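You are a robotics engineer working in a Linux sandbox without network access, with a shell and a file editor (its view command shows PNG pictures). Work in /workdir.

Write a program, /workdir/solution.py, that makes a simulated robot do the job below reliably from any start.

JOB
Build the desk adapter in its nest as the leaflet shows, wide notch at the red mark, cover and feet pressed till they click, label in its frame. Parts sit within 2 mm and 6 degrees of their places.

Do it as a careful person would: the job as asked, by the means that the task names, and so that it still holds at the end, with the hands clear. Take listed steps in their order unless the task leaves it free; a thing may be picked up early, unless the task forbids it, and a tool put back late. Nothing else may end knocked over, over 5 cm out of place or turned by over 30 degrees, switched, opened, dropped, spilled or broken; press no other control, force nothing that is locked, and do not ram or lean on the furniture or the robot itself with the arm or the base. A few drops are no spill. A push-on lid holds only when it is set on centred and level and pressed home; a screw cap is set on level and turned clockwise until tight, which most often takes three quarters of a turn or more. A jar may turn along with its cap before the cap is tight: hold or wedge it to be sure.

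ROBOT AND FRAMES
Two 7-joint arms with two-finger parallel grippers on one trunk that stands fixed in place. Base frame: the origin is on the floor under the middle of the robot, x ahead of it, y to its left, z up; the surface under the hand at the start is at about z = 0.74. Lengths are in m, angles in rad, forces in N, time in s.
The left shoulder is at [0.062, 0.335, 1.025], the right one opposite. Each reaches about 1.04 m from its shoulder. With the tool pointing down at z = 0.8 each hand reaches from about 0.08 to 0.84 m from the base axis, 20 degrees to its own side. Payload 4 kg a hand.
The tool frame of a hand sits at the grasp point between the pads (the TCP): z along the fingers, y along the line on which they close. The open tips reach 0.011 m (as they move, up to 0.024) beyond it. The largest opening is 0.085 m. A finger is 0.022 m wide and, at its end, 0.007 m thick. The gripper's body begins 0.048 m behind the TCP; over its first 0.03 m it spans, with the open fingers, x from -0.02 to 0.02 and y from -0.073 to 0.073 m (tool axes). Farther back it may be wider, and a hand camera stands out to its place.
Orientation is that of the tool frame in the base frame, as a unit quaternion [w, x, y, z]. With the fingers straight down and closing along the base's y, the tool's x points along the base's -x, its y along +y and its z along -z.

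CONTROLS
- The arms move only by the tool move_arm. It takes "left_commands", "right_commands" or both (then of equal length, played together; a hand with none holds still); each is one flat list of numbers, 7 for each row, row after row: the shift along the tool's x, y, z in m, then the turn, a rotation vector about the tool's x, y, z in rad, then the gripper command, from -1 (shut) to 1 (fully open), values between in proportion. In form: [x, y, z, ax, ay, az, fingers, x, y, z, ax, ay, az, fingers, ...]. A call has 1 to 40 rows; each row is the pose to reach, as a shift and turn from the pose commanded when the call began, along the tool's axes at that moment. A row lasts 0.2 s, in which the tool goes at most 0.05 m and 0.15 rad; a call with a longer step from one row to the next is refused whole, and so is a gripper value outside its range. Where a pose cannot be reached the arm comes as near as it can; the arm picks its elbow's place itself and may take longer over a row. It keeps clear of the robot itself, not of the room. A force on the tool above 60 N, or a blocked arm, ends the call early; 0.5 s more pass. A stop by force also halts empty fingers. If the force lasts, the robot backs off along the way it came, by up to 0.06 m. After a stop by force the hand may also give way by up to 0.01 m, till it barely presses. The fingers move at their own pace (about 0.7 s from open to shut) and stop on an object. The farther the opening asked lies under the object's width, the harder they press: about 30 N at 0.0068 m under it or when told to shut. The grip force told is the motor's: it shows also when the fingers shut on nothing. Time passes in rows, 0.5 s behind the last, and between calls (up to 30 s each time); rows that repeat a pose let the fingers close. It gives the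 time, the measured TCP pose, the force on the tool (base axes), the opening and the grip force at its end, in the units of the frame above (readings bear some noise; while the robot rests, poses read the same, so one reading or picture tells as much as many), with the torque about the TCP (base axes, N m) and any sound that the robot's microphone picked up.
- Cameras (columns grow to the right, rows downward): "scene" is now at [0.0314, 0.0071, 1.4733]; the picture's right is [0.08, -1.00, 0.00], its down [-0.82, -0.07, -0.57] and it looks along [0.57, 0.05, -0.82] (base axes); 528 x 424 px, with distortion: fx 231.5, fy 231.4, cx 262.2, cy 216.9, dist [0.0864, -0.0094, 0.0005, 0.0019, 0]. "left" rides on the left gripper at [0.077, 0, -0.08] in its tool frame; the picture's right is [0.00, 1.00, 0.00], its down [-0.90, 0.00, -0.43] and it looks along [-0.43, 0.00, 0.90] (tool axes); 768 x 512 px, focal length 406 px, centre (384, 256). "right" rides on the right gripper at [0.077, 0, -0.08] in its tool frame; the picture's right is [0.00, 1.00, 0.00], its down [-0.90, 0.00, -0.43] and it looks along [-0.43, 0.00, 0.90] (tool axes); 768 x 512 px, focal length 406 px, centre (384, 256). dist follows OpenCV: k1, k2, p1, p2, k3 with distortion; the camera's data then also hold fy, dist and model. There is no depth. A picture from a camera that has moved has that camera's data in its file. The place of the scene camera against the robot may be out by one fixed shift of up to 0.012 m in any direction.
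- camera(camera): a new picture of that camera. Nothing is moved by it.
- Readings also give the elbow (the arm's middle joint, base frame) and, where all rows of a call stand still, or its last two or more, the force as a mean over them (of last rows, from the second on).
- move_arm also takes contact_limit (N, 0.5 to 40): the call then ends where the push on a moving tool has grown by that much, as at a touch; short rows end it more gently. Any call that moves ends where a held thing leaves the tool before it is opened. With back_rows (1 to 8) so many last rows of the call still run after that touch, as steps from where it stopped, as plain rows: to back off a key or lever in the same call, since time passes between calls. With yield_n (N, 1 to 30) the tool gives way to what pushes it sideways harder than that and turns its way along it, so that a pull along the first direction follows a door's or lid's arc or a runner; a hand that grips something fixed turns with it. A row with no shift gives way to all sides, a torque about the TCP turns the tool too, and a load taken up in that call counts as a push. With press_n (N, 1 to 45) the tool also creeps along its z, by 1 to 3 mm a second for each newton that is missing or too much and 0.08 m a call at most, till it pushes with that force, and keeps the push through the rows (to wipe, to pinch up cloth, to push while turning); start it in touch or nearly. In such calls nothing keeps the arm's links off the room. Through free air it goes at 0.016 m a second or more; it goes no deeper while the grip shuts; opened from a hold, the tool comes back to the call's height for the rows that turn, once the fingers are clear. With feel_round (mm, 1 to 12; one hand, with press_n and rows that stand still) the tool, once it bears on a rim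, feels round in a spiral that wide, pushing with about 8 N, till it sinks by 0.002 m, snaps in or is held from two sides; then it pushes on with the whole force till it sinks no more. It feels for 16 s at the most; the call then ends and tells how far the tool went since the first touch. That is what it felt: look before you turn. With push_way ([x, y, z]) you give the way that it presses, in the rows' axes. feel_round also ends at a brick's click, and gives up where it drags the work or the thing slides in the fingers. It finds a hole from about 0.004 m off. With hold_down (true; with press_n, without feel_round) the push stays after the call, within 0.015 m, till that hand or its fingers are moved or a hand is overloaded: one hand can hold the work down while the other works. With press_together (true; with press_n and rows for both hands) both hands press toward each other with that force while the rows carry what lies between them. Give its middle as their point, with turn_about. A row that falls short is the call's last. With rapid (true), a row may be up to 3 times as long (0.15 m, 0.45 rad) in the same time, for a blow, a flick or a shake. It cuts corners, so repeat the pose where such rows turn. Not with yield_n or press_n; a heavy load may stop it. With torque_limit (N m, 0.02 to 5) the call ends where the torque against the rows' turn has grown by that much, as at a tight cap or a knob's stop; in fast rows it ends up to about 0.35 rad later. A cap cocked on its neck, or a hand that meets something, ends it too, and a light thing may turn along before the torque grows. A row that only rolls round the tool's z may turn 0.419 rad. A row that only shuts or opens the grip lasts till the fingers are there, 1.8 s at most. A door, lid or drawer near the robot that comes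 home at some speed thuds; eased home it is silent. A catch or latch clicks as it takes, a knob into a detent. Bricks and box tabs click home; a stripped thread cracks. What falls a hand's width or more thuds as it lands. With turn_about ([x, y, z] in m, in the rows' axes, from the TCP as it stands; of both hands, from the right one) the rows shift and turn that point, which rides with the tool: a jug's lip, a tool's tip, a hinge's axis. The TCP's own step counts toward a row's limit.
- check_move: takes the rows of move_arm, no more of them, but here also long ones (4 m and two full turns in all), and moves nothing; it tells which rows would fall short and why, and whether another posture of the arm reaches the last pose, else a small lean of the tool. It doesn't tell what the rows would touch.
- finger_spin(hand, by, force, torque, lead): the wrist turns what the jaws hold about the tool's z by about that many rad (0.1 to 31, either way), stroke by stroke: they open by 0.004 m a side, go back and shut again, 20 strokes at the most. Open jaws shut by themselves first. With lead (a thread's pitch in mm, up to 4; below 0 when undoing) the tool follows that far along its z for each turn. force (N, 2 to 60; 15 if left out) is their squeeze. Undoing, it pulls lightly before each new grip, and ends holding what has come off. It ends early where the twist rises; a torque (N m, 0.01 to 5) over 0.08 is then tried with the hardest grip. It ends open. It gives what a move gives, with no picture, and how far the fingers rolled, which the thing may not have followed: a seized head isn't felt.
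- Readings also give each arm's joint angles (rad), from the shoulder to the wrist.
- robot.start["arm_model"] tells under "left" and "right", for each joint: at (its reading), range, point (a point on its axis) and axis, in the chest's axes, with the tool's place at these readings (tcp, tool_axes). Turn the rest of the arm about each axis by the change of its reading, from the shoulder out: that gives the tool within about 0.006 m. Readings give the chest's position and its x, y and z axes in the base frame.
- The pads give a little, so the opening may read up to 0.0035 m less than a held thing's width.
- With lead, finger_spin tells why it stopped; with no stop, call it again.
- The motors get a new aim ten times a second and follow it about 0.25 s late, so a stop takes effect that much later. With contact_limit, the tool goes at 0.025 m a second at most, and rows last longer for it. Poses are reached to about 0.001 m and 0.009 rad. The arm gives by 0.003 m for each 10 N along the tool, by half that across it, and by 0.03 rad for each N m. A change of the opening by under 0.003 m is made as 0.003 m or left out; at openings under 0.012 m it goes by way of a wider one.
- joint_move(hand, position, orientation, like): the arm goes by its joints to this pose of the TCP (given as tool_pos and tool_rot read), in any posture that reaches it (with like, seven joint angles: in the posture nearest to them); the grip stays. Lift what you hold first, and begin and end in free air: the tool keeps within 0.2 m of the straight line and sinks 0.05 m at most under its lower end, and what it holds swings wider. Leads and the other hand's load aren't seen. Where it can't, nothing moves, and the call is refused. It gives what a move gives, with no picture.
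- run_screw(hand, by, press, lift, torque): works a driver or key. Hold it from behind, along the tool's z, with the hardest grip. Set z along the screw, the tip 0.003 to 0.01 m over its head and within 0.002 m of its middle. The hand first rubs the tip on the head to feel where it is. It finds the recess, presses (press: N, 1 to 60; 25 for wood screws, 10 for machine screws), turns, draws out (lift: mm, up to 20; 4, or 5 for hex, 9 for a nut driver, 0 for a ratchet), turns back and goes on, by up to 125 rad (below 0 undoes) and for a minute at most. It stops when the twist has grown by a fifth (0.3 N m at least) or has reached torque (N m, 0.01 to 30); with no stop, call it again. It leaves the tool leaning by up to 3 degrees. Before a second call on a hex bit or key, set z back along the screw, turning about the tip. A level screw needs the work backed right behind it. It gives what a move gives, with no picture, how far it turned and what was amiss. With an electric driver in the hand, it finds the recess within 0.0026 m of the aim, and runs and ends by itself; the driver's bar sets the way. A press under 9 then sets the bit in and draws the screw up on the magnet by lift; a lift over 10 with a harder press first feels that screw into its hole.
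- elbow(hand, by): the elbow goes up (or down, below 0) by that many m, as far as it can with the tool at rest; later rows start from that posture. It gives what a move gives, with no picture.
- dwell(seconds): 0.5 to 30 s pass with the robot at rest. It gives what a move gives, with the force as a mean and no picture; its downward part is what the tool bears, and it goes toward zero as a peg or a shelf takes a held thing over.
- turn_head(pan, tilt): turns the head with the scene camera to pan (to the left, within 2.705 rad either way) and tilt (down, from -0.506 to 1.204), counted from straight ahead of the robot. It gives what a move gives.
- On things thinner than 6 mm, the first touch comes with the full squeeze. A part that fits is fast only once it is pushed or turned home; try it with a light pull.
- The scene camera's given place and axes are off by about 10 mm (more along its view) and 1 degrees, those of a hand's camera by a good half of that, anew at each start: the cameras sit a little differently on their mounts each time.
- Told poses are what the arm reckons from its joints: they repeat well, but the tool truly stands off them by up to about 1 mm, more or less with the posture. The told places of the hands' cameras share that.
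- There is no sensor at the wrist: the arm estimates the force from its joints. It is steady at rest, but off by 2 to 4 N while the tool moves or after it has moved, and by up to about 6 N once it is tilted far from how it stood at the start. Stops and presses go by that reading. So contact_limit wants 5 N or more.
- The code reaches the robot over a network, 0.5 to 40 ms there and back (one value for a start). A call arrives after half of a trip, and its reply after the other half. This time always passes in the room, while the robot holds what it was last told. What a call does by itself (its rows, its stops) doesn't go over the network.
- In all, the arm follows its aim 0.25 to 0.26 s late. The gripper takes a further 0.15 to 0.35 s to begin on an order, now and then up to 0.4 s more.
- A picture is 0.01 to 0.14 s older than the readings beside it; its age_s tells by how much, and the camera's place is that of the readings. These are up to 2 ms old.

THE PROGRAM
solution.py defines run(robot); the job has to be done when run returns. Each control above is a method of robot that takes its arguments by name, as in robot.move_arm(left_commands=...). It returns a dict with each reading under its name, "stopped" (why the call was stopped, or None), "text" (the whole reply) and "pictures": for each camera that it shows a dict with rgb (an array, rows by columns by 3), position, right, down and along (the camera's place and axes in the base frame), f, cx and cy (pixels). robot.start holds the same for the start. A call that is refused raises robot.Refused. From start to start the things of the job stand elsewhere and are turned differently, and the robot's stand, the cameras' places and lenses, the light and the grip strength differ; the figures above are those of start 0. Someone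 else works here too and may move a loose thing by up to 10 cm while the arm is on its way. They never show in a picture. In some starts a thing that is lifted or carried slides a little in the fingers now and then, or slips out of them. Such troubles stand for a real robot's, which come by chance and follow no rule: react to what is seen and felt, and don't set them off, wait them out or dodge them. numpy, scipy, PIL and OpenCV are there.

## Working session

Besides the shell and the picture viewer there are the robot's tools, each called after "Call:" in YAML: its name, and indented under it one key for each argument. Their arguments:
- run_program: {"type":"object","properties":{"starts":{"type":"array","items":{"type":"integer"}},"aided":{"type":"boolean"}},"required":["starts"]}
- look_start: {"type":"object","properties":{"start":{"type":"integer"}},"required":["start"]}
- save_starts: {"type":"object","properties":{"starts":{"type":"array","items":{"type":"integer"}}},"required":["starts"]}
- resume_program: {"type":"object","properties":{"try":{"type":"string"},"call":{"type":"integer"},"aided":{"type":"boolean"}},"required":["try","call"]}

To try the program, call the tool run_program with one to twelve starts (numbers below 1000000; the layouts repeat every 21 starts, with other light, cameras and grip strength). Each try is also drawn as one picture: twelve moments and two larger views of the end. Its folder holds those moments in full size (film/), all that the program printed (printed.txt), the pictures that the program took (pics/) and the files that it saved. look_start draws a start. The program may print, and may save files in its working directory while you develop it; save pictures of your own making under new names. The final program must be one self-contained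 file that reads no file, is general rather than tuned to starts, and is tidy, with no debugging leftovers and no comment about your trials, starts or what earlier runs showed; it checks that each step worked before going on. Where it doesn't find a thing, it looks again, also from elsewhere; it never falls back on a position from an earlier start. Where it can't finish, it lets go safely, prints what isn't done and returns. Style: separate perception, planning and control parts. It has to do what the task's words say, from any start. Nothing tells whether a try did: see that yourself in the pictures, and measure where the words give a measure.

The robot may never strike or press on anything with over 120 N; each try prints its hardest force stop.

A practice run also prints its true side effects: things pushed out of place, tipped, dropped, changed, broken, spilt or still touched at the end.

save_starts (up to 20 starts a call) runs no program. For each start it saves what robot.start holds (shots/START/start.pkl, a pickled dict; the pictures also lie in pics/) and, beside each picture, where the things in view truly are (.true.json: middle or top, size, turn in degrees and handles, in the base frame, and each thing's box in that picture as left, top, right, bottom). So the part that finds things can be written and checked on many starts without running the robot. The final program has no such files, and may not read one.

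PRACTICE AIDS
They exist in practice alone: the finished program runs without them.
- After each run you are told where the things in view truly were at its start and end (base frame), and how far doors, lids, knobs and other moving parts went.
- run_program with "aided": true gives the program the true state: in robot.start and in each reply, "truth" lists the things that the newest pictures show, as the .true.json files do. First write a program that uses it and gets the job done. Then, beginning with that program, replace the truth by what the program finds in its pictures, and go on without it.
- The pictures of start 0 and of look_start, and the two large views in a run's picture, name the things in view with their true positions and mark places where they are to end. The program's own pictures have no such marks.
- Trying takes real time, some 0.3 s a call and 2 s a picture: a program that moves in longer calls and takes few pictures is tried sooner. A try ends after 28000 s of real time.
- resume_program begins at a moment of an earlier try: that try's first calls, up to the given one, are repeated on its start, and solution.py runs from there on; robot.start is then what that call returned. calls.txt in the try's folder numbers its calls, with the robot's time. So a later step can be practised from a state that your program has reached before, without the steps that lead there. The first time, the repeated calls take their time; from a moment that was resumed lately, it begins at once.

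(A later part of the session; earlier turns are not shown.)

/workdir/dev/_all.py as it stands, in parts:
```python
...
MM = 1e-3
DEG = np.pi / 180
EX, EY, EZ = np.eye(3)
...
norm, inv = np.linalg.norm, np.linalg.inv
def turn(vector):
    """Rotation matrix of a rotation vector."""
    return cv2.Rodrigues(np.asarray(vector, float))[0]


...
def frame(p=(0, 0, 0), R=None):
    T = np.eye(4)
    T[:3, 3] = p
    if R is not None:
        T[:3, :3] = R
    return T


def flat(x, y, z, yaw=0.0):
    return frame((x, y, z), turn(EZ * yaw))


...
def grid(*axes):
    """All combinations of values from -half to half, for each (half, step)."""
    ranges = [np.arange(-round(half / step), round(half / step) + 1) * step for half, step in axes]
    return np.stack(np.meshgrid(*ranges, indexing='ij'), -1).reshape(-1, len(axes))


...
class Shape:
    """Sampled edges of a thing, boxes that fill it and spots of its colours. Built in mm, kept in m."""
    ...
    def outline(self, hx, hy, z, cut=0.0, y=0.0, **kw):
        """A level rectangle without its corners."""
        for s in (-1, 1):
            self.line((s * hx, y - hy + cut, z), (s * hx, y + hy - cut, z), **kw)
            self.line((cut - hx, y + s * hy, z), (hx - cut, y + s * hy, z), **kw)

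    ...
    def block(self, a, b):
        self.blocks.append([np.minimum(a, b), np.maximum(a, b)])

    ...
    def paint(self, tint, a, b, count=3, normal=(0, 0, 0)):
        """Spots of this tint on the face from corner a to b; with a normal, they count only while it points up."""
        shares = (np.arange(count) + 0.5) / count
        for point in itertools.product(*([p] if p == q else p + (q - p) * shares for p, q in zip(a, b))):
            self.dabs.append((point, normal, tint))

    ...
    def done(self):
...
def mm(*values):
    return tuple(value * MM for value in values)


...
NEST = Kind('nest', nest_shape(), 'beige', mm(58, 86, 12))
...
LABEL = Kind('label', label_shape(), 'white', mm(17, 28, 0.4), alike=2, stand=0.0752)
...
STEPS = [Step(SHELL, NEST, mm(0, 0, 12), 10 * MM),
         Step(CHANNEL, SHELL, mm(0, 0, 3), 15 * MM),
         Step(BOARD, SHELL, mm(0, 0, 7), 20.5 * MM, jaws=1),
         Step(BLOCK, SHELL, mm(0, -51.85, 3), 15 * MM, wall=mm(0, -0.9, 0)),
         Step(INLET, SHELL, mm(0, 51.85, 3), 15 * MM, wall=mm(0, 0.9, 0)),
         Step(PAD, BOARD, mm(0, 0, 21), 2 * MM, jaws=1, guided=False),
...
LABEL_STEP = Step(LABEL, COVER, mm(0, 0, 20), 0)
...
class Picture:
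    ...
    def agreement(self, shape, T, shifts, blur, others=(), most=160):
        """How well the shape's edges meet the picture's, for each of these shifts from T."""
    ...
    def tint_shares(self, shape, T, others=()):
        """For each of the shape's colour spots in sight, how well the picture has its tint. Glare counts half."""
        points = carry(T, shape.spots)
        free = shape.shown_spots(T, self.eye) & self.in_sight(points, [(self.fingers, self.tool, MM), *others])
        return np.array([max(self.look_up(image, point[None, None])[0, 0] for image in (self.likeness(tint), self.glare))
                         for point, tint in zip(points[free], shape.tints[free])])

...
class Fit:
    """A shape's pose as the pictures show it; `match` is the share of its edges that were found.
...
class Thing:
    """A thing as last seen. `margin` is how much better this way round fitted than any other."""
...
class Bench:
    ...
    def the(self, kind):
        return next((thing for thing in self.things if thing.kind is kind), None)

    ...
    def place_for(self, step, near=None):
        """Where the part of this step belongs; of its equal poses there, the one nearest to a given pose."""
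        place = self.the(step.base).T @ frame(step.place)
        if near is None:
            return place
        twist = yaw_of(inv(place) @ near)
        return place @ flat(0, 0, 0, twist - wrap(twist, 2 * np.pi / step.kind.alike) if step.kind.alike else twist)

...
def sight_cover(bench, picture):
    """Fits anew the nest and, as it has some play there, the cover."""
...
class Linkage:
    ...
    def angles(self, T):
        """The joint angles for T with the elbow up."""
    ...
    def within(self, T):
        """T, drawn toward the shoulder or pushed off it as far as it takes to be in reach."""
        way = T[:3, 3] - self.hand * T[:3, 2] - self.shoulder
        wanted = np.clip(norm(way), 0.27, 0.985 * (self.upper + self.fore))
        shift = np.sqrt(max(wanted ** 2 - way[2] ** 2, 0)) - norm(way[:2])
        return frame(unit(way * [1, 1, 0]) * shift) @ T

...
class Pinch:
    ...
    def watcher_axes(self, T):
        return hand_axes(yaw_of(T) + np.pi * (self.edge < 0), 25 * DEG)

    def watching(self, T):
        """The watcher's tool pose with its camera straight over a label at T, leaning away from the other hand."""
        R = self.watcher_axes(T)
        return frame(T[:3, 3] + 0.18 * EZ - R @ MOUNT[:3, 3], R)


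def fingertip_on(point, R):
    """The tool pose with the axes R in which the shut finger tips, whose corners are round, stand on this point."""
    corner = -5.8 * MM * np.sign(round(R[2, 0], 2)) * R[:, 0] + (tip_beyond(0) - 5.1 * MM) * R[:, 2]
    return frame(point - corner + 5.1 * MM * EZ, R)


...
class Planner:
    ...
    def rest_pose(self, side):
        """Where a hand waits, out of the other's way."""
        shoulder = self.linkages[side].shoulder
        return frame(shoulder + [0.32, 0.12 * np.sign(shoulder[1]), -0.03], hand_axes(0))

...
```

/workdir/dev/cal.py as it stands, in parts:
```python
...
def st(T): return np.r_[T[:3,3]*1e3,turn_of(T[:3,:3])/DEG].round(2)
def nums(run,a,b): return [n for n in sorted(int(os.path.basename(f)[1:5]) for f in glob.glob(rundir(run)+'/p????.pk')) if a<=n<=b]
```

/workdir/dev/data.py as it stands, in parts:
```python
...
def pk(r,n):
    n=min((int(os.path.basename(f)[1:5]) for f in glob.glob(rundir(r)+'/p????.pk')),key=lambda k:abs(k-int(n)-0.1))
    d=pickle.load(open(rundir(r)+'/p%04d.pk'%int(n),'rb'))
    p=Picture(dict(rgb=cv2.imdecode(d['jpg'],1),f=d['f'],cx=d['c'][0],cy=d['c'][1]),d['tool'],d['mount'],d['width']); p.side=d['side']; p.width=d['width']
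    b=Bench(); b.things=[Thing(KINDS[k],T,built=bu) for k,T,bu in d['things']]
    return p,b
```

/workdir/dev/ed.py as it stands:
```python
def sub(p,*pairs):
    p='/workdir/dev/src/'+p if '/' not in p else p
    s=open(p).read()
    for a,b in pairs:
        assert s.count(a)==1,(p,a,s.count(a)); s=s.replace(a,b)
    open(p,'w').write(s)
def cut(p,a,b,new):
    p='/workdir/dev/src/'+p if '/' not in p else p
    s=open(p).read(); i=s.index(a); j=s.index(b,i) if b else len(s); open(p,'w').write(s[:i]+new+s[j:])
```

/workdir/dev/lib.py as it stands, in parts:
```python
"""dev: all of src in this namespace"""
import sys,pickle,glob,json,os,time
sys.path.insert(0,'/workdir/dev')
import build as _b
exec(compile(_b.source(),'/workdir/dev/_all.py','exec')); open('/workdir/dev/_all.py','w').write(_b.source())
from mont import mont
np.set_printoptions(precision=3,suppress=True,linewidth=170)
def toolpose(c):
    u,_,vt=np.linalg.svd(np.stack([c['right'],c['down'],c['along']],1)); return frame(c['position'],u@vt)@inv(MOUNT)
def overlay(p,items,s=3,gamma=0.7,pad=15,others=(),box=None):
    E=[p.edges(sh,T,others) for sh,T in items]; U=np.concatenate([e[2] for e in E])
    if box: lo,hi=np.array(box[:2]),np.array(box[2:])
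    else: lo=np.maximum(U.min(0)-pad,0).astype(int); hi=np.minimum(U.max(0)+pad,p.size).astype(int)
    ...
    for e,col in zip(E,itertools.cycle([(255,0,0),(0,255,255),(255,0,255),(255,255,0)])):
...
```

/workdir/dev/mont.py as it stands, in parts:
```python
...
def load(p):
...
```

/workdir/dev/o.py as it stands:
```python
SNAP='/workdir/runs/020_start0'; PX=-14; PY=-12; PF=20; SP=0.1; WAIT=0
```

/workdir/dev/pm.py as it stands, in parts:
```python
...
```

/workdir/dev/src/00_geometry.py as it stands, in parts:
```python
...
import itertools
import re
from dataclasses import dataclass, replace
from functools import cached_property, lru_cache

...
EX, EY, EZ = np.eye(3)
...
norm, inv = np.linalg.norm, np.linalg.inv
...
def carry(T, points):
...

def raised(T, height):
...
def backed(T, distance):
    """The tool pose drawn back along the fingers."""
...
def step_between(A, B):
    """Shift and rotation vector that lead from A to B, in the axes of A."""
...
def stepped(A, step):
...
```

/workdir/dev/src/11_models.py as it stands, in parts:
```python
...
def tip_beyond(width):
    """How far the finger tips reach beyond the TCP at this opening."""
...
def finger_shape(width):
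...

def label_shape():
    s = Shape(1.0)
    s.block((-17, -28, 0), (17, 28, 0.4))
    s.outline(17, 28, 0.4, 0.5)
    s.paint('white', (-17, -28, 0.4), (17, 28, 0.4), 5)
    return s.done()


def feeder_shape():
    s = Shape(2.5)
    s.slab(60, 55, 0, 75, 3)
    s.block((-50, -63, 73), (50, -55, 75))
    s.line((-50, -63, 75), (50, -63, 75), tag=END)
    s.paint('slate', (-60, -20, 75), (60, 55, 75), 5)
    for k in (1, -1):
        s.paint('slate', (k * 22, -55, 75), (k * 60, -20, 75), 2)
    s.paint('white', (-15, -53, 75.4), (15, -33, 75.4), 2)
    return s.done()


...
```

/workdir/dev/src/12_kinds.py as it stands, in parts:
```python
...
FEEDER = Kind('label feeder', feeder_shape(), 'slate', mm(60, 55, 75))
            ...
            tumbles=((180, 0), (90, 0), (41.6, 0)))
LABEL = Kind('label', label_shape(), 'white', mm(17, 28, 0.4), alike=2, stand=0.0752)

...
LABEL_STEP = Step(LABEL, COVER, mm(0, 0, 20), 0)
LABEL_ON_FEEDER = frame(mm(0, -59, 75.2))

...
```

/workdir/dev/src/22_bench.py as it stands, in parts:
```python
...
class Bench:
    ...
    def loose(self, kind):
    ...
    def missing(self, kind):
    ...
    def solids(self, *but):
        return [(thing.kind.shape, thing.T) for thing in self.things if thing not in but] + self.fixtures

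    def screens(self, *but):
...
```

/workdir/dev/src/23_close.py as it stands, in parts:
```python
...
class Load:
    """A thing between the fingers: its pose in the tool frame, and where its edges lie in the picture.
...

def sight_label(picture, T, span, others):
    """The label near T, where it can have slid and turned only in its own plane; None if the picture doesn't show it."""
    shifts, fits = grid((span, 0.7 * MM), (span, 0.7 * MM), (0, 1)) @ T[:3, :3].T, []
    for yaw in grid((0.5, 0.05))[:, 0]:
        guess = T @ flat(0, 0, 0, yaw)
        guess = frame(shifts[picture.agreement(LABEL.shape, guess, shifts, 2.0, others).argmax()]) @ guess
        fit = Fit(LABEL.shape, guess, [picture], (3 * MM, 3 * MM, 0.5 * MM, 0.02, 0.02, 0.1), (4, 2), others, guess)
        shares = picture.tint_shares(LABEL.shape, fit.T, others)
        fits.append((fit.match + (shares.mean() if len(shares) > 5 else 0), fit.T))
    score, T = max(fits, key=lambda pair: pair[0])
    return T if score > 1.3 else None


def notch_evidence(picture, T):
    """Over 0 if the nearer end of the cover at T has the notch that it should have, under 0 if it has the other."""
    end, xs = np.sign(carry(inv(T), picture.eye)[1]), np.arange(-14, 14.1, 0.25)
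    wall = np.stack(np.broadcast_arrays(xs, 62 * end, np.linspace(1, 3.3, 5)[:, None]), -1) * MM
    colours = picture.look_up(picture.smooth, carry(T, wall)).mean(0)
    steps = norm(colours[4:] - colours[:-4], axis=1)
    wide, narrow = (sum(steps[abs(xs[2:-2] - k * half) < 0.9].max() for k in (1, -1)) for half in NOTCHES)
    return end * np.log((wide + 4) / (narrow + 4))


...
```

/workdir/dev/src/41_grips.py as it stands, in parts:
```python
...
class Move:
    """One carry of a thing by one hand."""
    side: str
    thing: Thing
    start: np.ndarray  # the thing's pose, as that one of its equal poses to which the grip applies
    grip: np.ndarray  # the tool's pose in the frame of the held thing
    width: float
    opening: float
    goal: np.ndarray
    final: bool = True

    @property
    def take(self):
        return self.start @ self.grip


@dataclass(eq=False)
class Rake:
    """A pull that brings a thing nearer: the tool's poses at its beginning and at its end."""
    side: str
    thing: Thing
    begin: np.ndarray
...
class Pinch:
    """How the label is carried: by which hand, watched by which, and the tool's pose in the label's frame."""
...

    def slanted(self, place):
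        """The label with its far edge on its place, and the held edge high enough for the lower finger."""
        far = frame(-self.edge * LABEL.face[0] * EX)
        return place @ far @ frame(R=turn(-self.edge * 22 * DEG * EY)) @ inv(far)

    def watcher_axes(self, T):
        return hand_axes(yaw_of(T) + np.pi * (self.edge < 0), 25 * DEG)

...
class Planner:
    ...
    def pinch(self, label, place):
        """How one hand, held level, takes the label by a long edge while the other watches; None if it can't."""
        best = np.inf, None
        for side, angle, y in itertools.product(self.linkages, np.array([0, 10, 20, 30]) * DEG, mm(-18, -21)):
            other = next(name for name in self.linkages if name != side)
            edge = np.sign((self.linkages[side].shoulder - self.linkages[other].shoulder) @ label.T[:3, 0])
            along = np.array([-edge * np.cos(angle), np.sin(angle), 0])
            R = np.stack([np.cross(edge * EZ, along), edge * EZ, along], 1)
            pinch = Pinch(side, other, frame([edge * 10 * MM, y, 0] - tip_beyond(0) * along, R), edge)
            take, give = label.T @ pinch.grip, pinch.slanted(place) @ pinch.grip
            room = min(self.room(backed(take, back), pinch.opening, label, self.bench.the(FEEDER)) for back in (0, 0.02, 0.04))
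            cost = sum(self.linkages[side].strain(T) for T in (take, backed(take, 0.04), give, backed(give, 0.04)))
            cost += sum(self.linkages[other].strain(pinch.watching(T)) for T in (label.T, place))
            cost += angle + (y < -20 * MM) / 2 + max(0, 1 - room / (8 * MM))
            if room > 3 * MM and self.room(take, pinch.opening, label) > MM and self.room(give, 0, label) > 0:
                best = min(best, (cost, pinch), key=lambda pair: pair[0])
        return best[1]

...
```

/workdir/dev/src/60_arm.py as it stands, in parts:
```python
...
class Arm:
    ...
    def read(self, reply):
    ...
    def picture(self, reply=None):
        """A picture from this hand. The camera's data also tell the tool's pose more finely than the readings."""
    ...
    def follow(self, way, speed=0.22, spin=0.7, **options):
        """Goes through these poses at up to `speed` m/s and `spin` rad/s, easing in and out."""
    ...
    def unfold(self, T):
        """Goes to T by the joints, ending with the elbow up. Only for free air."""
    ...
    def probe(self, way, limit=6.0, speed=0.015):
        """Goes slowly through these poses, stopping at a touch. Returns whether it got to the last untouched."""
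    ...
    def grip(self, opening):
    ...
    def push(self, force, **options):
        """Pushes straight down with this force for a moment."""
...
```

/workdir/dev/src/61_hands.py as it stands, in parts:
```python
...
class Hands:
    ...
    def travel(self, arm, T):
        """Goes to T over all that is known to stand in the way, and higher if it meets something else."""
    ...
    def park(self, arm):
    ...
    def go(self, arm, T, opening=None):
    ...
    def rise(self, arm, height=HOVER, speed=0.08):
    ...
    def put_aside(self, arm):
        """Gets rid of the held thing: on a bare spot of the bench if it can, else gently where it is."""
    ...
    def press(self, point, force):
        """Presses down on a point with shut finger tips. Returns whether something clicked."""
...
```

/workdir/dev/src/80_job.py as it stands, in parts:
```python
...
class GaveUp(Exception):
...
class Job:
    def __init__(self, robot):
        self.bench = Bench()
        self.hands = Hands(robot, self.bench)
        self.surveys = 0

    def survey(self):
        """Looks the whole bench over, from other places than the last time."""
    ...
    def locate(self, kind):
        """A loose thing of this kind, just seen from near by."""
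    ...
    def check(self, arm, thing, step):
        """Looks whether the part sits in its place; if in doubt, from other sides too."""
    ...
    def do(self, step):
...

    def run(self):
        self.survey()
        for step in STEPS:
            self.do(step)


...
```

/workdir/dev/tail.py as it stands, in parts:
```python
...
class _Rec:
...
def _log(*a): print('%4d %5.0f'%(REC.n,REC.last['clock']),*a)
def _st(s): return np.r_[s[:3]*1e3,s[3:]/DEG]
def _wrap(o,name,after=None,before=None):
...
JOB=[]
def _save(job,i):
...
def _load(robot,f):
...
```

```bash
cd /workdir; python - <<'EOF'
import json,glob
for f in sorted(glob.glob('shots/*/pics/000_scene.true.json'))[:6]:
    d=json.load(open(f)); d=d if isinstance(d,list) else d.get('things',d)
    for t in d:
        if 'label' in t['name']: print(f[:10],t)
EOF
cat runs/023_start0/printed.txt | head -8; cat dev/data.py dev/cal.py
```

```text
shots/0/pi {'name': 'rating label', 'centre': [0.529, 0.361, 0.816], 'size': [0.034, 0.056, 0.0], 'yaw': -88.0, 'tilt': 0, 'foot_top_z': [0.815, 0.816], 'box': [170, 198, 183, 211]}
shots/0/pi {'name': 'label feeder', 'centre': [0.584, 0.362, 0.777], 'size': [0.12, 0.118, 0.075], 'yaw': -88.0, 'tilt': 0, 'foot_top_z': [0.74, 0.815], 'box': [161, 181, 204, 215]}
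shots/1/pi {'name': 'rating label', 'centre': [0.536, 0.276, 0.816], 'size': [0.034, 0.056, 0.0], 'yaw': -91.0, 'tilt': 0, 'foot_top_z': [0.815, 0.816], 'box': [194, 211, 205, 222]}
shots/1/pi {'name': 'label feeder', 'centre': [0.591, 0.275, 0.777], 'size': [0.12, 0.118, 0.075], 'yaw': -91.0, 'tilt': 0, 'foot_top_z': [0.74, 0.815], 'box': [185, 195, 222, 226]}
shots/10/p {'name': 'rating label', 'centre': [0.456, 0.235, 0.816], 'size': [0.034, 0.056, 0.0], 'yaw': -72.0, 'tilt': 0, 'foot_top_z': [0.815, 0.816], 'box': [187, 194, 200, 211]}
shots/10/p {'name': 'label feeder', 'centre': [0.509, 0.253, 0.777], 'size': [0.12, 0.118, 0.075], 'yaw': -72.0, 'tilt': 0, 'foot_top_z': [0.74, 0.815], 'box': [171, 173, 215, 217]}
shots/11/p {'name': 'rating label', 'centre': [0.497, 0.401, 0.816], 'size': [0.034, 0.056, 0.0], 'yaw': -74.0, 'tilt': 0, 'foot_top_z': [0.815, 0.816], 'box': [167, 207, 179, 222]}
shots/11/p {'name': 'label feeder', 'centre': [0.55, 0.416, 0.777], 'size': [0.12, 0.118, 0.075], 'yaw': -74.0, 'tilt': 0, 'foot_top_z': [0.74, 0.815], 'box': [155, 188, 198, 228]}
shots/12/p {'name': 'rating label', 'centre': [0.47, 0.388, 0.816], 'size': [0.034, 0.056, 0.0], 'yaw': -90.0, 'tilt': 0, 'foot_top_z': [0.815, 0.816], 'box': [183, 201, 200, 216]}
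shots/12/p {'name': 'label feeder', 'centre': [0.525, 0.388, 0.777], 'size': [0.12, 0.118, 0.075], 'yaw': -90.0, 'tilt': 0, 'foot_top_z': [0.74, 0.815], 'box': [175, 180, 225, 225]}
shots/13/p {'name': 'rating label', 'centre': [0.555, 0.306, 0.816], 'size': [0.034, 0.056, 0.0], 'yaw': -85.0, 'tilt': 0, 'foot_top_z': [0.815, 0.816], 'box': [178, 211, 190, 223]}
shots/13/p {'name': 'label feeder', 'centre': [0.61, 0.31, 0.777], 'size': [0.12, 0.118, 0.075], 'yaw': -85.0, 'tilt': 0, 'foot_top_z': [0.74, 0.815], 'box': [169, 197, 206, 229]}
 315   476  probe True F [ 0.9 -0.4  5.4] end [1.93 1.25 2.01]
 316   476 down [([0.609, 0.087, 0.797], -91.0, 21)] [ -0.86   0.07   2.76   0.21 -18.79  -0.08] F [ 0.9 -0.4  5.4] -0.2 z 0.8088 0.865
      #319 {'contact_limit': 5} stopped in row 5 (left hand): the force on the tool changed by as much as was asked; the commanded pose now lies on the row's line, as far along as the tool got
 319   481  probe False F [ 0.2 -3.1  2.5] end [-0.9   1.48  7.02]
 321   483 pinned [([0.61, 0.086, 0.797], -91.0, 23)] [  0.46   0.59   1.53  -0.63 -21.88  -0.12] F [ 0.9 -0.4  5.4] 18.9 z 0.8088 0.8169
 323   485 opened [([0.611, 0.086, 0.797], -91.0, 23)] [  0.64   0.77   1.53  -0.62 -21.89  -0.24] F [ 4.1 -0.3  2.9] 18.9 z 0.8111 0.8167
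 325   487 back [([0.611, 0.083, 0.791], -91.0, 0)] [  4.43  -0.18   2.73  -4.57 -18.65   0.08] F [2.  0.5 0.3] 18.9 z 0.8232 0.8166
 328   490 up [([0.61, 0.084, 0.791], -91.0, 0)] [ 1.61  0.88  2.56  0.13  2.38 -0.81] F [2.  0.5 0.3] -1.0 z 0.8232 0.8554
from lib import *
def truths(n):
    out=[]
    for c in('scene','left','right'):
        for t in json.load(open(f'/workdir/shots/{n}/pics/000_{c}.true.json'))['things']:
            if not any(t['name']==o['name'] and t['centre']==o['centre'] for o in out): out.append(t)
    return out
STARTS=sorted(int(n) for n in os.listdir('/workdir/shots'))
def startpics(n):
    s=pickle.load(open(f'/workdir/shots/{n}/start.pkl','rb')); f=f'/workdir/shots/{n}/mount.pk'
    P=[Picture(s['pictures'][k],toolpose(s['pictures'][k]),MOUNT,0.0851) for k in('left','right')]
    if not os.path.exists(f): pickle.dump([camera_mount(p) for p in P],open(f,'wb'))
    for p,m in zip(P,pickle.load(open(f,'rb'))): p.pose=p.tool@m
    return P
def lp(f):
    d=pickle.load(open(f,'rb')); c=d['pictures'][d['side']]; p=Picture(c,toolpose(c),MOUNT,d['last'][d['side']+'_width']); p.pose=p.tool@camera_mount(p); return p
NAMES={'lower shell':SHELL,'shield channel':CHANNEL,'finished circuit board':BOARD,'grey inlet':INLET,'orange output block':BLOCK,'blue thermal pad':PAD,'copper shield can':CAN,'rating label':LABEL,'desk adapter cover':COVER,'rubber foot':FOOT,'label feeder':FEEDER}
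def tpose(t):
    k=NAMES.get(t['name']); T=flat(*t['centre'][:2],t['foot_top_z'][0],t['yaw']*DEG)
    if k is INLET: T=T@frame((0,-0.00145,0))
    if k is BLOCK: T=T@frame((0,0.00145,0))
    if k is FEEDER: T=T@frame((0,0.004,0))
    if k is FOOT and t['tilt']==180: T=T@frame((0,0,0.012),turn(EX*np.pi))
    return k,T
KINDS={k.name:k for k in list(NAMES.values())+[NEST]}
def rundir(r): return glob.glob('/workdir/runs/%03d_start%s'%(int(str(r).split('.')[0]),str(r).split('.')[1] if '.' in str(r) else '*'))[0]
def pk(r,n):
    n=min((int(os.path.basename(f)[1:5]) for f in glob.glob(rundir(r)+'/p????.pk')),key=lambda k:abs(k-int(n)-0.1))
    d=pickle.load(open(rundir(r)+'/p%04d.pk'%int(n),'rb'))
    p=Picture(dict(rgb=cv2.imdecode(d['jpg'],1),f=d['f'],cx=d['c'][0],cy=d['c'][1]),d['tool'],d['mount'],d['width']); p.side=d['side']; p.width=d['width']
    b=Bench(); b.things=[Thing(KINDS[k],T,built=bu) for k,T,bu in d['things']]
    return p,b
from data import *
def ortho(T):
    u,_,vt=np.linalg.svd(T[:3,:3]); return frame(T[:3,3],u@vt)
def nestpics(run,ns):
    """pictures moved into the nest's frame, with screens in that frame"""
    out=[]
    for n in ns:
        p,b=pk(run,n); N=b.the(NEST)
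        for t in b.things: t.T=ortho(t.T)
        for _ in range(2): sight_nest(b,p)
        X=inv(N.T); p.pose=X@p.pose; p.tool=X@p.tool
        for t in b.things: t.T=X@t.T
        p.b=b; p.n=n; out.append(p)
    return out
def scr(p,kind): return [(t.kind.shape,t.T,0.0007) for t in p.b.things if not(t.kind is kind) and t.kind is not NEST and norm(t.T[:2,3])<0.1]+[(NEST.shape,np.eye(4),0.0005)]
def pfit(make,par,free,views,iters=(4,3,2,2),slack=(2e-3,2e-3,2e-3,.02,.02,.03),psig=1.0,verbose=True):
    """views: list of groups [T,[(picture,others)],slack]; shared params"""
    par=dict(par); p0=dict(par); G=len(views); K=len(free); T0=[v[0].copy() for v in views]
    for reach in iters:
        sh=make(**par); shs=[make(**{**par,k:par[k]+1e-3}) for k in free]; rows=[]; owner=[]
        for g,v in enumerate(views):
            T=v[0]; f=Fit.__new__(Fit); f.T=T
            for p,o in v[1]:
                A,off,st,idx=f.measure(sh,p,reach,o,frame(T[:3,3]))
                _,pts,uv,nm=p.edges(sh,T,o); eye=carry(inv(T),p.eye)
                B=np.zeros((len(A),6*G+K)); B[:,6*g:6*g+6]=A
                for j,s2 in enumerate(shs):
                    B[:,6*G+j]=((p.project(carry(T,s2.seen_from(eye)[0][idx]))-uv)*nm).sum(1)/1e-3
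                rows.append((B,off,st)); owner+=[g]*len(A)
        A,off,st=(np.concatenate(x) for x in zip(*rows))
        sig=np.r_[np.concatenate([v[2] if len(v)>2 else slack for v in views]),[psig]*K]; S=np.diag(1/sig**2)
        cur=np.r_[np.concatenate([step_between(frame(v[0][:3,3]),v[0]@inv(t0)@frame(v[0][:3,3])) for v,t0 in zip(views,T0)]),[par[k]-p0[k] for k in free]]
        step,H,sh_=settle(A,off,st,reach,S,-S@cur)
        for g,v in enumerate(views):
            pv=frame(v[0][:3,3]); s=step[6*g:6*g+6]; v[0]=pv@frame(s[:3],turn(s[3:]))@inv(pv)@v[0]
        for j,k in enumerate(free): par[k]+=step[6*G+j]
    sd=np.sqrt(np.diag(np.linalg.inv(H)))[6*G:]; owner=np.array(owner)
    if verbose: print({k:(round(float(par[k]),2),round(float(s),2)) for k,s in zip(free,sd)},'match',np.array([sh_[owner==g].mean() for g in range(G)]).round(2))
    return par
def st(T): return np.r_[T[:3,3]*1e3,turn_of(T[:3,:3])/DEG].round(2)
def nums(run,a,b): return [n for n in sorted(int(os.path.basename(f)[1:5]) for f in glob.glob(rundir(run)+'/p????.pk')) if a<=n<=b]
```

```bash
cd /workdir/dev; cat > t11.py <<'EOF'
from cal import *
s=Shape(1.0); s.block((-17,-28,0.5),(17,28,0.9)); s.outline(17.15,28.2,0.9,0.5); s.paint('white',(-17,-28,0.9),(17,28,0.9),5); SH=s.done()
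def meas(run,n,edge=1,slants=(0,5,16,22)):
    p,b=pk(run,n); b.things=[t for t in b.things if t.kind is not LABEL]; sight_cover(b,p); sight_cover(b,p); pl=b.place_for(LABEL_STEP); far=frame(-edge*17*MM*EX)
    best=None
    for a,dx,dy in itertools.product(slants,(0,2),(0,1.5)):
        T=pl@frame(mm(dx,dy,0))@far@frame(R=turn(-edge*a*DEG*EY))@inv(far)
        f=Fit(SH,T,[p],(3*MM,3*MM,0.01*MM,0.001,0.1,0.1),(5,3,2),(),pl@far)
        if best is None or f.match>best.match: best=f
    return np.r_[st(inv(pl@far)@best.T@far),best.match].round(2),st(inv(b.the(NEST).T)@pl)[[0,1,5]]
if __name__=='__main__':
  for r in sys.argv[1:]:
    for n in nums(r,312,340): print(r,n,*meas(r,n))
EOF
python t11.py 21 22 23
```

```text
21 316 [ -0.85   0.14   0.03   0.03 -18.21   0.06   0.79] [ 0.26 -0.55 -0.22]
21 321 [ -0.62   0.92   0.     0.14 -19.1    0.67   0.71] [ 0.2  -0.13 -0.22]
21 323 [  0.25   0.54   0.    -0.04 -21.01  -0.37   0.74] [ 0.13 -0.13 -0.26]
21 325 [  1.08   0.38   0.13  -0.32 -19.56  -2.23   0.77] [ 0.33 -0.23 -0.22]
21 327 [  1.38   0.36  -0.04  -0.39 -14.84  -2.86   0.81] [ 0.26 -0.25 -0.26]
21 329 [ 1.46  0.36  0.01 -0.19 -4.84 -3.39  0.79] [ 0.3  -0.21 -0.26]
21 331 [ 1.49  0.35  0.01 -0.11 -4.98 -3.42  0.92] [ 0.3  -0.18 -0.27]
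21 333 [ 1.92  0.26  0.33  0.02 -9.54 -2.48  0.67] [ 0.33 -0.16 -0.25]
21 336 [ 1.4   0.38  0.06 -0.11 -0.24 -3.68  0.95] [ 0.22 -0.45 -0.09]
22 316 [ -0.81   0.56   0.03   0.05 -18.81   0.27   0.78] [ 0.28 -0.52 -0.22]
22 321 [  0.49   0.87   0.     0.01 -22.21   0.08   0.77] [ 0.27 -0.25 -0.23]
22 323 [  0.62   1.04   0.01   0.04 -22.19   0.2    0.77] [ 0.29 -0.19 -0.26]
22 325 [ 0.84  1.25  0.03  0.01 -5.73 -0.22  0.98] [ 0.32 -0.05 -0.21]
22 328 [ 0.76  1.28  0.03  0.02 -0.96 -0.31  0.93] [ 0.08 -0.44 -0.25]
23 316 [ -0.87   0.15   0.03   0.03 -18.17   0.05   0.79] [ 0.28 -0.56 -0.22]
23 321 [  0.48   0.63   0.01  -0.05 -22.19  -0.24   0.79] [ 0.23  0.07 -0.2 ]
23 323 [  0.65   0.84   0.01  -0.07 -22.12  -0.34   0.78] [ 0.29  0.17 -0.23]
23 325 [ 1.39  1.02 -0.01  0.01  0.44 -0.86  0.97] [ 0.33  0.31 -0.27]
23 328 [ 1.31  0.98  0.    0.01  0.29 -0.82  0.92] [-0.04 -0.46 -0.27]
23 337 [ 1.3   1.05  0.    0.01  1.11 -0.9   0.92] [ 0.07  0.41 -0.22]
```

```bash
cd /workdir/dev
cat ed.py; python - <<'EOF'
from ed import *
cut('src/11_models.py','def label_shape','def feeder_shape','''def label_shape():
    s = Shape(1.0)
    s.block((-17, -28, 0.5), (17, 28, 0.9))
    s.outline(17.15, 28.2, 0.9, 0.5)
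    s.paint('white', (-17, -28, 0.9), (17, 28, 0.9), 5)
    return s.done()


''')
sub('src/12_kinds.py',("mm(17, 28, 0.4), alike=2, stand=0.0752)","mm(17, 28, 0.9), alike=2)"),("frame(mm(0, -59, 75.2))","frame(mm(0, -59, 75))"))
sub('src/22_bench.py',("""        return [(thing.kind.shape, thing.T) for thing in self.things if thing not in but] + self.fixtures
""","""        offered = [(LABEL.shape, feeder.T @ LABEL_ON_FEEDER) for feeder in self.loose(FEEDER) if self.missing(LABEL)]
        return [(thing.kind.shape, thing.T) for thing in self.things if thing not in but] + offered + self.fixtures
"""))
cut('src/23_close.py','def sight_label','def notch_evidence','''def sight_label(picture, T, span, others):
    """The label near T, where it can have slid and turned only in its own plane; None if the picture doesn't show it."""
    shifts, fits = grid((span, 0.7 * MM), (span, 0.7 * MM), (0, 1)) @ T[:3, :3].T, []
    for yaw in grid((0.5, 0.05))[:, 0]:
        guess = T @ flat(0, 0, 0, yaw)
        guess = frame(shifts[picture.agreement(LABEL.shape, guess, shifts, 2.0, others).argmax()]) @ guess
        fit = Fit(LABEL.shape, guess, [picture], (3 * MM, 3 * MM, 0.02 * MM, 0.002, 0.002, 0.1), (4, 2), others, guess)
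        shares = picture.tint_shares(LABEL.shape, fit.T, others)
        fits.append((fit.match + (shares.mean() if len(shares) > 5 else 0), fit.T))
    score, T = max(fits, key=lambda pair: pair[0])
    return T if score > 1.2 else None


def sight_edge(picture, T, edge, others):
    """How far the label near T, resting on one edge, has that edge off the frame `edge`; None if it doesn't show."""
    fits = [Fit(LABEL.shape, frame(edge[:3, :3] @ shift) @ T, [picture], (3 * MM, 3 * MM, 0.01 * MM, 0.001, 0.1, 0.1),
                (5, 3, 2), others, edge) for shift in grid((2 * MM, 2 * MM), (2 * MM, 2 * MM), (0, 1))]
    best = max(fits, key=lambda fit: fit.match)
    return best.T if best.match > 0.6 else None


''')
cut('src/41_grips.py','    def slanted(self','    def watcher_axes','''    @property
    def far(self):
        """The middle of the edge that isn't held, in the label's frame."""
        return frame(-self.edge * LABEL.face[0] * EX)

    def slanted(self, place):
        """The label with its far edge on its place, and the held edge high enough for the lower finger."""
        return place @ self.far @ frame(R=turn(-self.edge * 22 * DEG * EY)) @ inv(self.far)

''')
sub('src/41_grips.py',("""            cost += angle + (y < -20 * MM) / 2 + max(0, 1 - room / (8 * MM))
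""","""            cost += angle + (y < -20 * MM) / 2 + max(0, 1 - room / (8 * MM))
            cost += abs(self.linkages[side].angles(take)[4] - self.linkages[side].angles(give)[4]) ** 2
"""),("pinch = Pinch(side, other, frame([edge * 10 * MM, y, 0] - tip_beyond(0) * along, R), edge)","pinch = Pinch(side, other, frame([edge * 10 * MM, y, 0.7 * MM] - tip_beyond(0) * along, R), edge)"))
EOF
python t10.py
```

```text
def sub(p,*pairs):
    p='/workdir/dev/src/'+p if '/' not in p else p
    s=open(p).read()
    for a,b in pairs:
        assert s.count(a)==1,(p,a,s.count(a)); s=s.replace(a,b)
    open(p,'w').write(s)
def cut(p,a,b,new):
    p='/workdir/dev/src/'+p if '/' not in p else p
    s=open(p).read(); i=s.index(a); j=s.index(b,i) if b else len(s); open(p,'w').write(s[:i]+new+s[j:])
0 [0.529 0.36  0.815] -88 [-0.9 -0.   0. ] right 30 y-30 room 8.0 1.5 [0. 0. 0. 0. 0.] [ 0.2 -1.3  1.5] [ 0.7 -1.2  1.7]
1 [0.536 0.276 0.815] -91 [-0. -0.  0.] right 30 y-30 room 8.0 1.5 [0.   0.16 0.4  0.   0.  ] [ 0.2 -1.5  1.6] [ 1.  -1.2  1.7]
2 [0.536 0.384 0.815] -95 [ 0.8 -0.1  0. ] right 30 y-30 room 8.0 1.5 [0. 0. 0. 0. 0.] [-0.1 -1.3  1.6] [ 0.7 -1.2  1.7]
3 [0.47  0.345 0.815] -80 [0.5 0.1 0. ] right 20 y-26 room 7.4 2.2 [0.   0.   0.01 0.   0.  ] [ 0.6 -1.4  1.4] [ 1.1 -1.   1.4]
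4 [0.45  0.36  0.815] -80 [-0.5  0.3  0. ] right 30 y-30 room 8.0 1.5 [0. 0. 0. 0. 0.] [ 0.3 -1.4  1.5] [ 0.7 -1.2  1.7]
5 [0.485 0.433 0.815] -105 [1.2 0.4 0. ] right 20 y-26 room 7.4 2.2 [0. 0. 0. 0. 0.] [-0.2 -1.2  1.6] [ 0.9 -1.   1.5]
6 [0.478 0.246 0.815] -58 [1.1 0.1 0. ] right 30 y-30 room 8.0 1.5 [0.   0.34 0.63 0.   0.  ] [ 1.1 -1.5  1.4] [ 0.9 -1.2  1.8]
7 [0.511 0.481 0.815] -79 [ 0.5 -0.1  0. ] right 20 y-26 room 7.4 2.2 [0. 0. 0. 0. 0.] [ 0.6 -1.   1.2] [ 0.8 -1.   1.5]
8 [0.491 0.364 0.815] -85 [-0.8 -0.1  0. ] right 20 y-26 room 7.4 2.2 [0. 0. 0. 0. 0.] [ 0.5 -1.3  1.5] [ 0.9 -1.   1.5]
9 [0.516 0.335 0.815] -84 [-0.7  0.8  0. ] right 30 y-30 room 8.0 1.5 [0. 0. 0. 0. 0.] [ 0.3 -1.4  1.5] [ 0.7 -1.2  1.7]
10 [0.457 0.236 0.815] -72 [ 0.7 -1.   0. ] right 30 y-30 room 8.0 1.5 [0.   0.34 0.63 0.   0.  ] [ 0.7 -1.6  1.6] [ 0.9 -1.2  1.8]
11 [0.497 0.401 0.815] -74 [-0.2 -0.1  0. ] right 20 y-26 room 7.4 2.2 [0. 0. 0. 0. 0.] [ 0.8 -1.2  1.3] [ 0.9 -1.   1.5]
12 [0.47  0.388 0.815] -90 [ 0. -0.  0.] right 20 y-26 room 7.4 2.2 [0. 0. 0. 0. 0.] [ 0.3 -1.3  1.5] [ 0.9 -1.   1.5]
13 [0.555 0.305 0.815] -85 [-0.8 -0.1  0. ] right 30 y-30 room 8.0 1.5 [0.   0.   0.09 0.   0.  ] [ 0.4 -1.4  1.5] [ 0.9 -1.1  1.6]
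14 [0.498 0.423 0.815] -76 [0.8 0.2 0. ] right 20 y-26 room 7.4 2.2 [0. 0. 0. 0. 0.] [ 0.7 -1.2  1.3] [ 0.9 -1.   1.5]
15 [0.51  0.374 0.815] -97 [-0.2 -0.4  0. ] right 30 y-30 room 8.0 1.5 [0. 0. 0. 0. 0.] [-0.2 -1.3  1.6] [ 0.7 -1.2  1.7]
16 [0.553 0.32  0.815] -106 [ 0.2 -0.1  0. ] right 30 y-30 room 8.0 1.5 [0.   0.   0.09 0.   0.  ] [-0.3 -1.4  1.6] [ 0.8 -1.1  1.6]
17 [0.469 0.315 0.815] -103 [ 0.5 -0.3  0. ] right 30 y-30 room 8.0 1.5 [0.   0.   0.09 0.   0.  ] [-0.4 -1.5  1.6] [ 0.8 -1.1  1.6]
18 [0.502 0.372 0.815] -92 [-0.1 -0.   0. ] right 20 y-26 room 7.4 2.2 [0.   0.   0.01 0.   0.  ] [ 0.3 -1.3  1.5] [ 1.1 -1.   1.4]
19 [0.585 0.325 0.815] -81 [ 0.3 -0.7  0. ] right 30 y-30 room 8.0 1.5 [0.   0.   0.08 0.   0.  ] [ 0.5 -1.3  1.4] [ 0.8 -1.1  1.6]
20 [0.518 0.272 0.815] -83 [-0.6  0.7  0. ] right 30 y-30 room 8.0 1.5 [0.   0.34 0.63 0.   0.  ] [ 0.4 -1.5  1.6] [ 0.9 -1.3  1.8]
```

```bash
cd /workdir/dev; cat > src/62_label.py <<'EOF'
class Labelling:
    """Both hands at the label. One carries it by an edge. The other watches, and pins it down, since its glue
    holds on to the lower finger. Once it lies flat it sticks, so it has to be right before it is let go."""

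    PIN_SHIFT, PULL_SHIFT = 1.2 * MM, 0.6 * MM  # how far it gives toward the held edge when pinned, and when let go

    def __init__(self, hands, label, pinch):
        self.hands, self.bench, self.label, self.pinch = hands, hands.bench, label, pinch
        self.arm, self.watcher = hands.arms[pinch.side], hands.arms[pinch.watcher]

    @property
    def screens(self):
        return [(finger_shape(round(self.arm.width, 4)), self.arm.pose, 2.5 * MM)]

    def sight(self):
        """Sees the label through the watcher's camera. Returns the picture, or None if it doesn't show the label."""
        picture = self.watcher.picture()
        T = sight_label(picture, self.label.T, 8 * MM, self.screens)
        if T is None:
            return None
        self.label.T = T
        if self.arm.load:
            self.arm.load.pose = inv(self.arm.pose) @ T
        return picture

    def watch(self, T):
        self.watcher.opening = 0.0
        return self.hands.travel(self.watcher, self.pinch.watching(T))

    def take(self):
        """Pinches the label where it overhangs the feeder, and draws it off. Returns whether it came."""
        arm, pinch, label = self.arm, self.pinch, self.label
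        ready = backed(label.T @ pinch.grip, 0.04)
        self.hands.park(self.watcher)
        self.hands.park(arm)
        arm.opening = pinch.opening
        if not (arm.unfold(arm.linkage.within(raised(ready, 0.15))) and self.watch(label.T) and self.sight()):
            return False
        arm.follow([raised(ready, 0.04)], speed=0.12)
        if not (arm.probe([ready], 7, 0.025) and self.sight() and arm.probe([stepped(label.T @ pinch.grip, arm.lag)], 7, 0.025)):
            arm.follow([frame(EZ * (arm.aim - ready)[2, 3]) @ ready], speed=0.05)
            return False
        arm.grip(0.0)
        arm.load = Load(label, 0.0, inv(pinch.grip))
        arm.follow([label.T @ frame(mm(0, -40, 12)) @ inv(label.T) @ arm.aim], speed=0.03)
        if not self.sight():
            arm.load = None
            arm.grip(pinch.opening)
        return arm.load is not None

    def bring(self):
        place = self.bench.place_for(LABEL_STEP)
        over = raised(self.pinch.slanted(place) @ inv(self.arm.load.pose), 0.02)
        self.hands.rise(self.watcher, 0.06, 0.2)
        self.arm.follow([raised(self.arm.aim, 0.025), raised(over, 0.045), over], speed=0.12)

    def set_down(self, lead):
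        """Steers the label by sight till its far edge touches, `lead` off its place. Returns whether it was seen."""
        arm, bench, lags = self.arm, self.bench, []
        self.watch(bench.place_for(LABEL_STEP))
        for height in (7 * MM, 4 * MM, None):
            picture = self.sight()
            if picture is None:
                return False
            sight_cover(bench, picture)
            lags.append(arm.lag)
            goal = self.pinch.slanted(bench.place_for(LABEL_STEP) @ frame(lead))
            aim = stepped(goal @ inv(arm.load.pose), np.mean(lags[-2:], 0))
            if height:
                arm.follow([raised(aim, height)], speed=0.03)
        arm.probe([raised(aim, -1.5 * MM)], 5, 0.005)
        return True

    def pin(self):
        """Holds the far edge down with the watcher's finger tips. Returns how far it is then off its place, or None."""
        watcher, pinch, place = self.watcher, self.pinch, self.bench.place_for(LABEL_STEP)
        pull = pinch.grip[:3, 2]
        behind = carry(pinch.grip, EZ * tip_beyond(0))
        point = behind + pull * (-14 * MM * pinch.edge - behind[0]) / pull[0]
        T = fingertip_on(carry(place, point + 1.5 * MM * EZ), pinch.watcher_axes(place))
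        watcher.follow([raised(T, 0.025), raised(T, 7 * MM)], speed=0.06)
        watcher.probe([raised(stepped(T, watcher.lag), -5 * MM)], 5, 0.01)
        watcher.push(20, hold_down=True)
        picture = watcher.picture()
        sight_cover(self.bench, picture)
        place = self.bench.place_for(LABEL_STEP)
        seen = sight_edge(picture, pinch.slanted(place), place @ pinch.far, self.screens)
        return None if seen is None else step_between(place @ pinch.far, seen @ pinch.far)[:3] * [1, 1, 0]

    def lay(self):
        """Pins the label in its frame, anew if it isn't true there, and draws the finger from under it."""
        inward = self.pinch.edge * EX
        lead = -(self.PIN_SHIFT + self.PULL_SHIFT) * inward
        self.bring()
        for attempt in range(5):
            if not self.set_down(lead):
                return False
            off = self.pin()
            miss = np.zeros(3) if off is None else off + self.PULL_SHIFT * inward
            if off is not None and norm(miss) < (0.7 + 0.15 * attempt) * MM or attempt == 4:
                break
            lead -= 0.7 * miss
            self.hands.rise(self.watcher, 0.025, 0.05)
            self.hands.rise(self.arm, 5 * MM, 0.03)
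        self.arm.load = None
        self.arm.grip(5 * MM)
        self.arm.follow([backed(self.arm.aim, 0.04)], speed=0.1)
        self.label.T = self.bench.place_for(LABEL_STEP)
        return True

    def withdraw(self):
        """Takes both hands away, and turns the level one down again."""
        self.hands.rise(self.watcher)
        self.hands.park(self.watcher)
        self.hands.rise(self.arm, self.bench.level + 0.23 - self.arm.aim[2, 3], 0.15)
        self.arm.unfold(self.hands.planner.rest_pose(self.arm.side))
EOF
python - <<'EOF'
from ed import *
cut('src/23_close.py','def sight_edge','    fits = [Fit(LABEL','''def sight_leaning(picture, T, edge, others):
    """The label near T as it rests on one edge, which lies near the frame `edge`; None if the picture doesn't show it."""
''')
sub('src/62_label.py',('sight_edge','sight_leaning'))
cut('src/80_job.py','    def run(self)',None,'''    def take_label(self):
        """Draws the label off the feeder. Returns the two hands at work with it."""
        bench = self.bench
        for _ in range(4):
            label = Thing(LABEL, self.locate(FEEDER).T @ LABEL_ON_FEEDER)
            bench.things.append(label)
            pinch = self.hands.planner.pinch(label, bench.place_for(LABEL_STEP))
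            if pinch:
                work = Labelling(self.hands, label, pinch)
                if work.take():
                    return work
                work.withdraw()
            bench.things.remove(label)
            self.survey()
        raise GaveUp('the label could not be taken off the feeder')

    def stick_label(self):
        work = self.take_label()
        try:
            laid = work.lay()
        finally:
            work.withdraw()
        if not laid:
            raise GaveUp('the label was lost on its way')
        for y in mm(0, -18, 18):
            self.hands.press(carry(work.label.T, y * EY + MM * EZ), 15)
        if not self.check(self.hands.last, work.label, LABEL_STEP):
            raise GaveUp('the label does not lie true in its frame')

    def build(self):
        while self.bench.missing(NEST):
            if self.surveys == 4:
                raise GaveUp('the nest was not found')
            self.survey()
        for step in STEPS:
            self.do(step)
            self.to_do.remove(step)
        self.stick_label()
        self.to_do.remove(LABEL_STEP)


def run(robot):
    job = Job(robot)
    try:
        job.build()
    except (GaveUp, Slipped, robot.Refused) as reason:
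        print(f'Stopped: {reason}. Not done: {", ".join(step.kind.name for step in job.to_do)}.')
    job.hands.stand_clear()
''')
sub('src/80_job.py',("        self.surveys = 0\n","        self.surveys, self.to_do = 0, [*STEPS, LABEL_STEP]\n"))
open('src/61_hands.py','a').write('''
    def stand_clear(self):
        """Sets down whatever is still held, and takes both hands away from the work."""
        for arm in sorted(self.arms.values(), key=lambda arm: arm is not self.last):
            with suppress(Slipped, arm.robot.Refused):
                if arm.load and arm.load.thing.kind is not LABEL:
                    self.put_aside(arm)
            with suppress(Slipped, arm.robot.Refused):
                self.park(arm)
''')
sub('src/00_geometry.py',("import re\n","import re\nfrom contextlib import suppress\n"))
EOF
cat >> hooks.py <<'EOF'
_wrap(Labelling,'take',lambda r,l:_log('L take',r,l.label.T[:3,3]*1e3,l.arm.load and _st(step_between(inv(l.pinch.grip),l.arm.load.pose))))
_wrap(Labelling,'sight',lambda r,l:r or _log('L NOT SEEN'))
_wrap(Labelling,'set_down',lambda r,l,lead:_log('L down',r,'lead',lead*1e3,'at',_st(step_between(l.pinch.slanted(l.bench.place_for(LABEL_STEP)),l.label.T))))
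_wrap(Labelling,'pin',lambda r,l:_log('L pin',r is not None and r*1e3,'F',l.watcher.force))
_wrap(Job,'stick_label',before=lambda j:(_save(j,12),_log('=== LABEL')))
EOF
cat > x_label4.py <<'EOF'
def run(robot):
    job,i=_load(robot,SNAP)
    job.stick_label(); job.hands.stand_clear()
EOF
cat > m1.py <<'EOF'
_run=run
def run(robot):
    import sys
    global REC,START
    out=sys.stdout; sys.stdout=open('log.txt','w',buffering=1); t0=time.time(); REC=_Rec(robot); START=robot.start
    _wrap(Job,'build',before=lambda j:JOB.append(j))
    try: _run(REC)
    except Exception: traceback.print_exc(file=sys.stdout); print(traceback.format_exc()[-300:],file=out)
    sys.stdout=out; L=open('log.txt').read().split('\n')
    print('real %.0f'%(time.time()-t0),'todo',len(JOB[0].to_do),*[l for l in L if l.startswith('Stopped')],'slips',sum('SLIP' in l for l in L),'aside',sum('ASIDE' in l for l in L),'about',sum('ABOUT' in l for l in L),'surveys',JOB[0].surveys)
EOF
echo "SNAP='/workdir/runs/017_start2/snap12.pk'" > o.py; python build.py tail.py hooks.py o.py x_label4.py; tail -1 ../runs/017_start{2,10,14}/calls.txt
```

```text
2356 linestail: option used in invalid context -- 1
```

Call:
resume_program:
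  try: "017_start2"
  call: 393

```text
start 2: the program ran to its end; ended at 714 s after 52 calls; force stops 0; side effects: none; picture: runs/024_start2/film.png
truly, at the start (base frame, m): lower shell middle [0.435, 0.061, 0.749], turned 86.0 degrees; shield channel middle [0.526, -0.073, 0.752], turned -93.0 degrees; finished circuit board middle [0.676, -0.043, 0.75], turned 109.0 degrees; grey inlet middle [0.583, -0.135, 0.752], turned 10.0 degrees; orange output block middle [0.586, -0.184, 0.752], turned 134.0 degrees; blue thermal pad middle [0.713, 0.241, 0.759], turned -88.0 degrees; copper shield can middle [0.509, -0.166, 0.752], turned 159.0 degrees; rating label middle [0.536, 0.383, 0.816], turned -95.0 degrees; desk adapter cover middle [0.444, 0.174, 0.75], turned -44.0 degrees; rubber foot middle [0.746, 0.115, 0.746], turned 175.0 degrees; rubber foot middle [0.497, 0.303, 0.746], turned -40.0 degrees; rubber foot middle [0.535, 0.282, 0.746], turned -155.0 degrees; label feeder middle [0.591, 0.379, 0.777], turned -95.0 degrees; small parts holder middle [0.711, 0.286, 0.749], turned -88.0 degrees; mains inlet middle [0.532, 0.508, 0.758], turned -90.0 degrees; brown capacitor middle [0.596, 0.521, 0.764], turned -90.0 degrees
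truly, at the end (base frame, m): lower shell middle [0.611, 0.085, 0.761], turned -90.0 degrees; grey inlet middle [0.664, 0.085, 0.767], turned -90.0 degrees; rating label middle [0.611, 0.086, 0.791], turned -90.0 degrees; desk adapter cover middle [0.611, 0.085, 0.78], turned -90.0 degrees; rubber foot middle [0.562, 0.065, 0.793], turned -168.0 degrees; rubber foot middle [0.66, 0.066, 0.793], turned 64.0 degrees; rubber foot middle [0.659, 0.104, 0.793], turned 97.0 degrees; rubber foot middle [0.561, 0.103, 0.793], turned 119.0 degrees; mains inlet middle [0.532, 0.508, 0.758], turned -90.0 degrees; green capacitor middle [0.532, 0.553, 0.76], turned -90.0 degrees; label feeder middle [0.591, 0.379, 0.777], turned -95.0 degrees; brown capacitor middle [0.596, 0.521, 0.764], turned -90.0 degrees; pink parts holder middle [0.6, 0.553, 0.745], turned -90.0 degrees; yellow transformer middle [0.662, 0.515, 0.762], turned -90.0 degrees; heat sink middle [0.662, 0.595, 0.762], turned -90.0 degrees; small parts holder middle [0.711, 0.286, 0.749], turned -88.0 degrees
 395   618 === LABEL
 397   620 close True feeder [594.79 379.   738.35] y-95 t0 s0.84 m0.11
 399   630  UNFOLD True right [1.023, 0.988, 0.014, 1.777, -0.049, -1.196, 1.581]
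 403   638  probe True F [-0.5 -2.  -1.3] end [-0.25  0.48 -0.02]
 405   641  probe True F [ 0.2 -0.6 -1.7] end [-0.24 -0.3  -0.48]
 408   645 L take True [496.01 387.83 825.24] [-0.62 -0.58 -0.01  0.16 -0.02  0.26]
 417   658  probe True F [ 0.2 -1.4  1.7] end [-0.   -0.07  0.78]
 417   658 L down True lead [-1.8 -0.  -0. ] at [-1.34  0.45  0.5  -0.26 -0.07  0.21]
      #419 {'contact_limit': 5} stopped in row 5 (left hand): the force on the tool changed by as much as was asked; the commanded pose now lies on the row's line, as far along as the tool got
 419   662  probe False F [-0.6 -1.   0.9] end [-0.49 -1.1   5.88]
 421   664 L pin [-1.09  0.35  0.  ] F [-6.1  1.7 19.7]
 427   682  UNFOLD True right [-0.349, 0.138, 0.01, 1.887, 0.002, 1.114, 0.358]
      #430 {'contact_limit': 6} stopped in row 7 (left hand): the force on the tool changed by as much as was asked; the commanded pose now lies on the row's line, as far along as the tool got
 430   689  probe False F [-0.2  0.9  2.8] end [-0.68 -0.56  6.24]
 432   693 PRESS False
      #435 {'contact_limit': 6} stopped in row 7 (left hand): the force on the tool changed by as much as was asked; the commanded pose now lies on the row's line, as far along as the tool got
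 435   697  probe False F [-0.2 -0.5  2. ] end [-0.18 -0.22  5.95]
 437   701 PRESS False
      #440 {'contact_limit': 6} stopped in row 7 (left hand): the force on the tool changed by as much as was asked; the commanded pose now lies on the row's line, as far along as the tool got
 440   705  probe False F [-1.2 -0.7  1.6] end [-0.48  0.4   6.62]
 442   709 PRESS False
 444   710 inspect True [-0.56  0.09  0.06  0.    0.   -0.18] m0.99 free [ 0.32  3.18  6.55  0.4   0.06 -0.18] m0.93 tint 0.96/25
```

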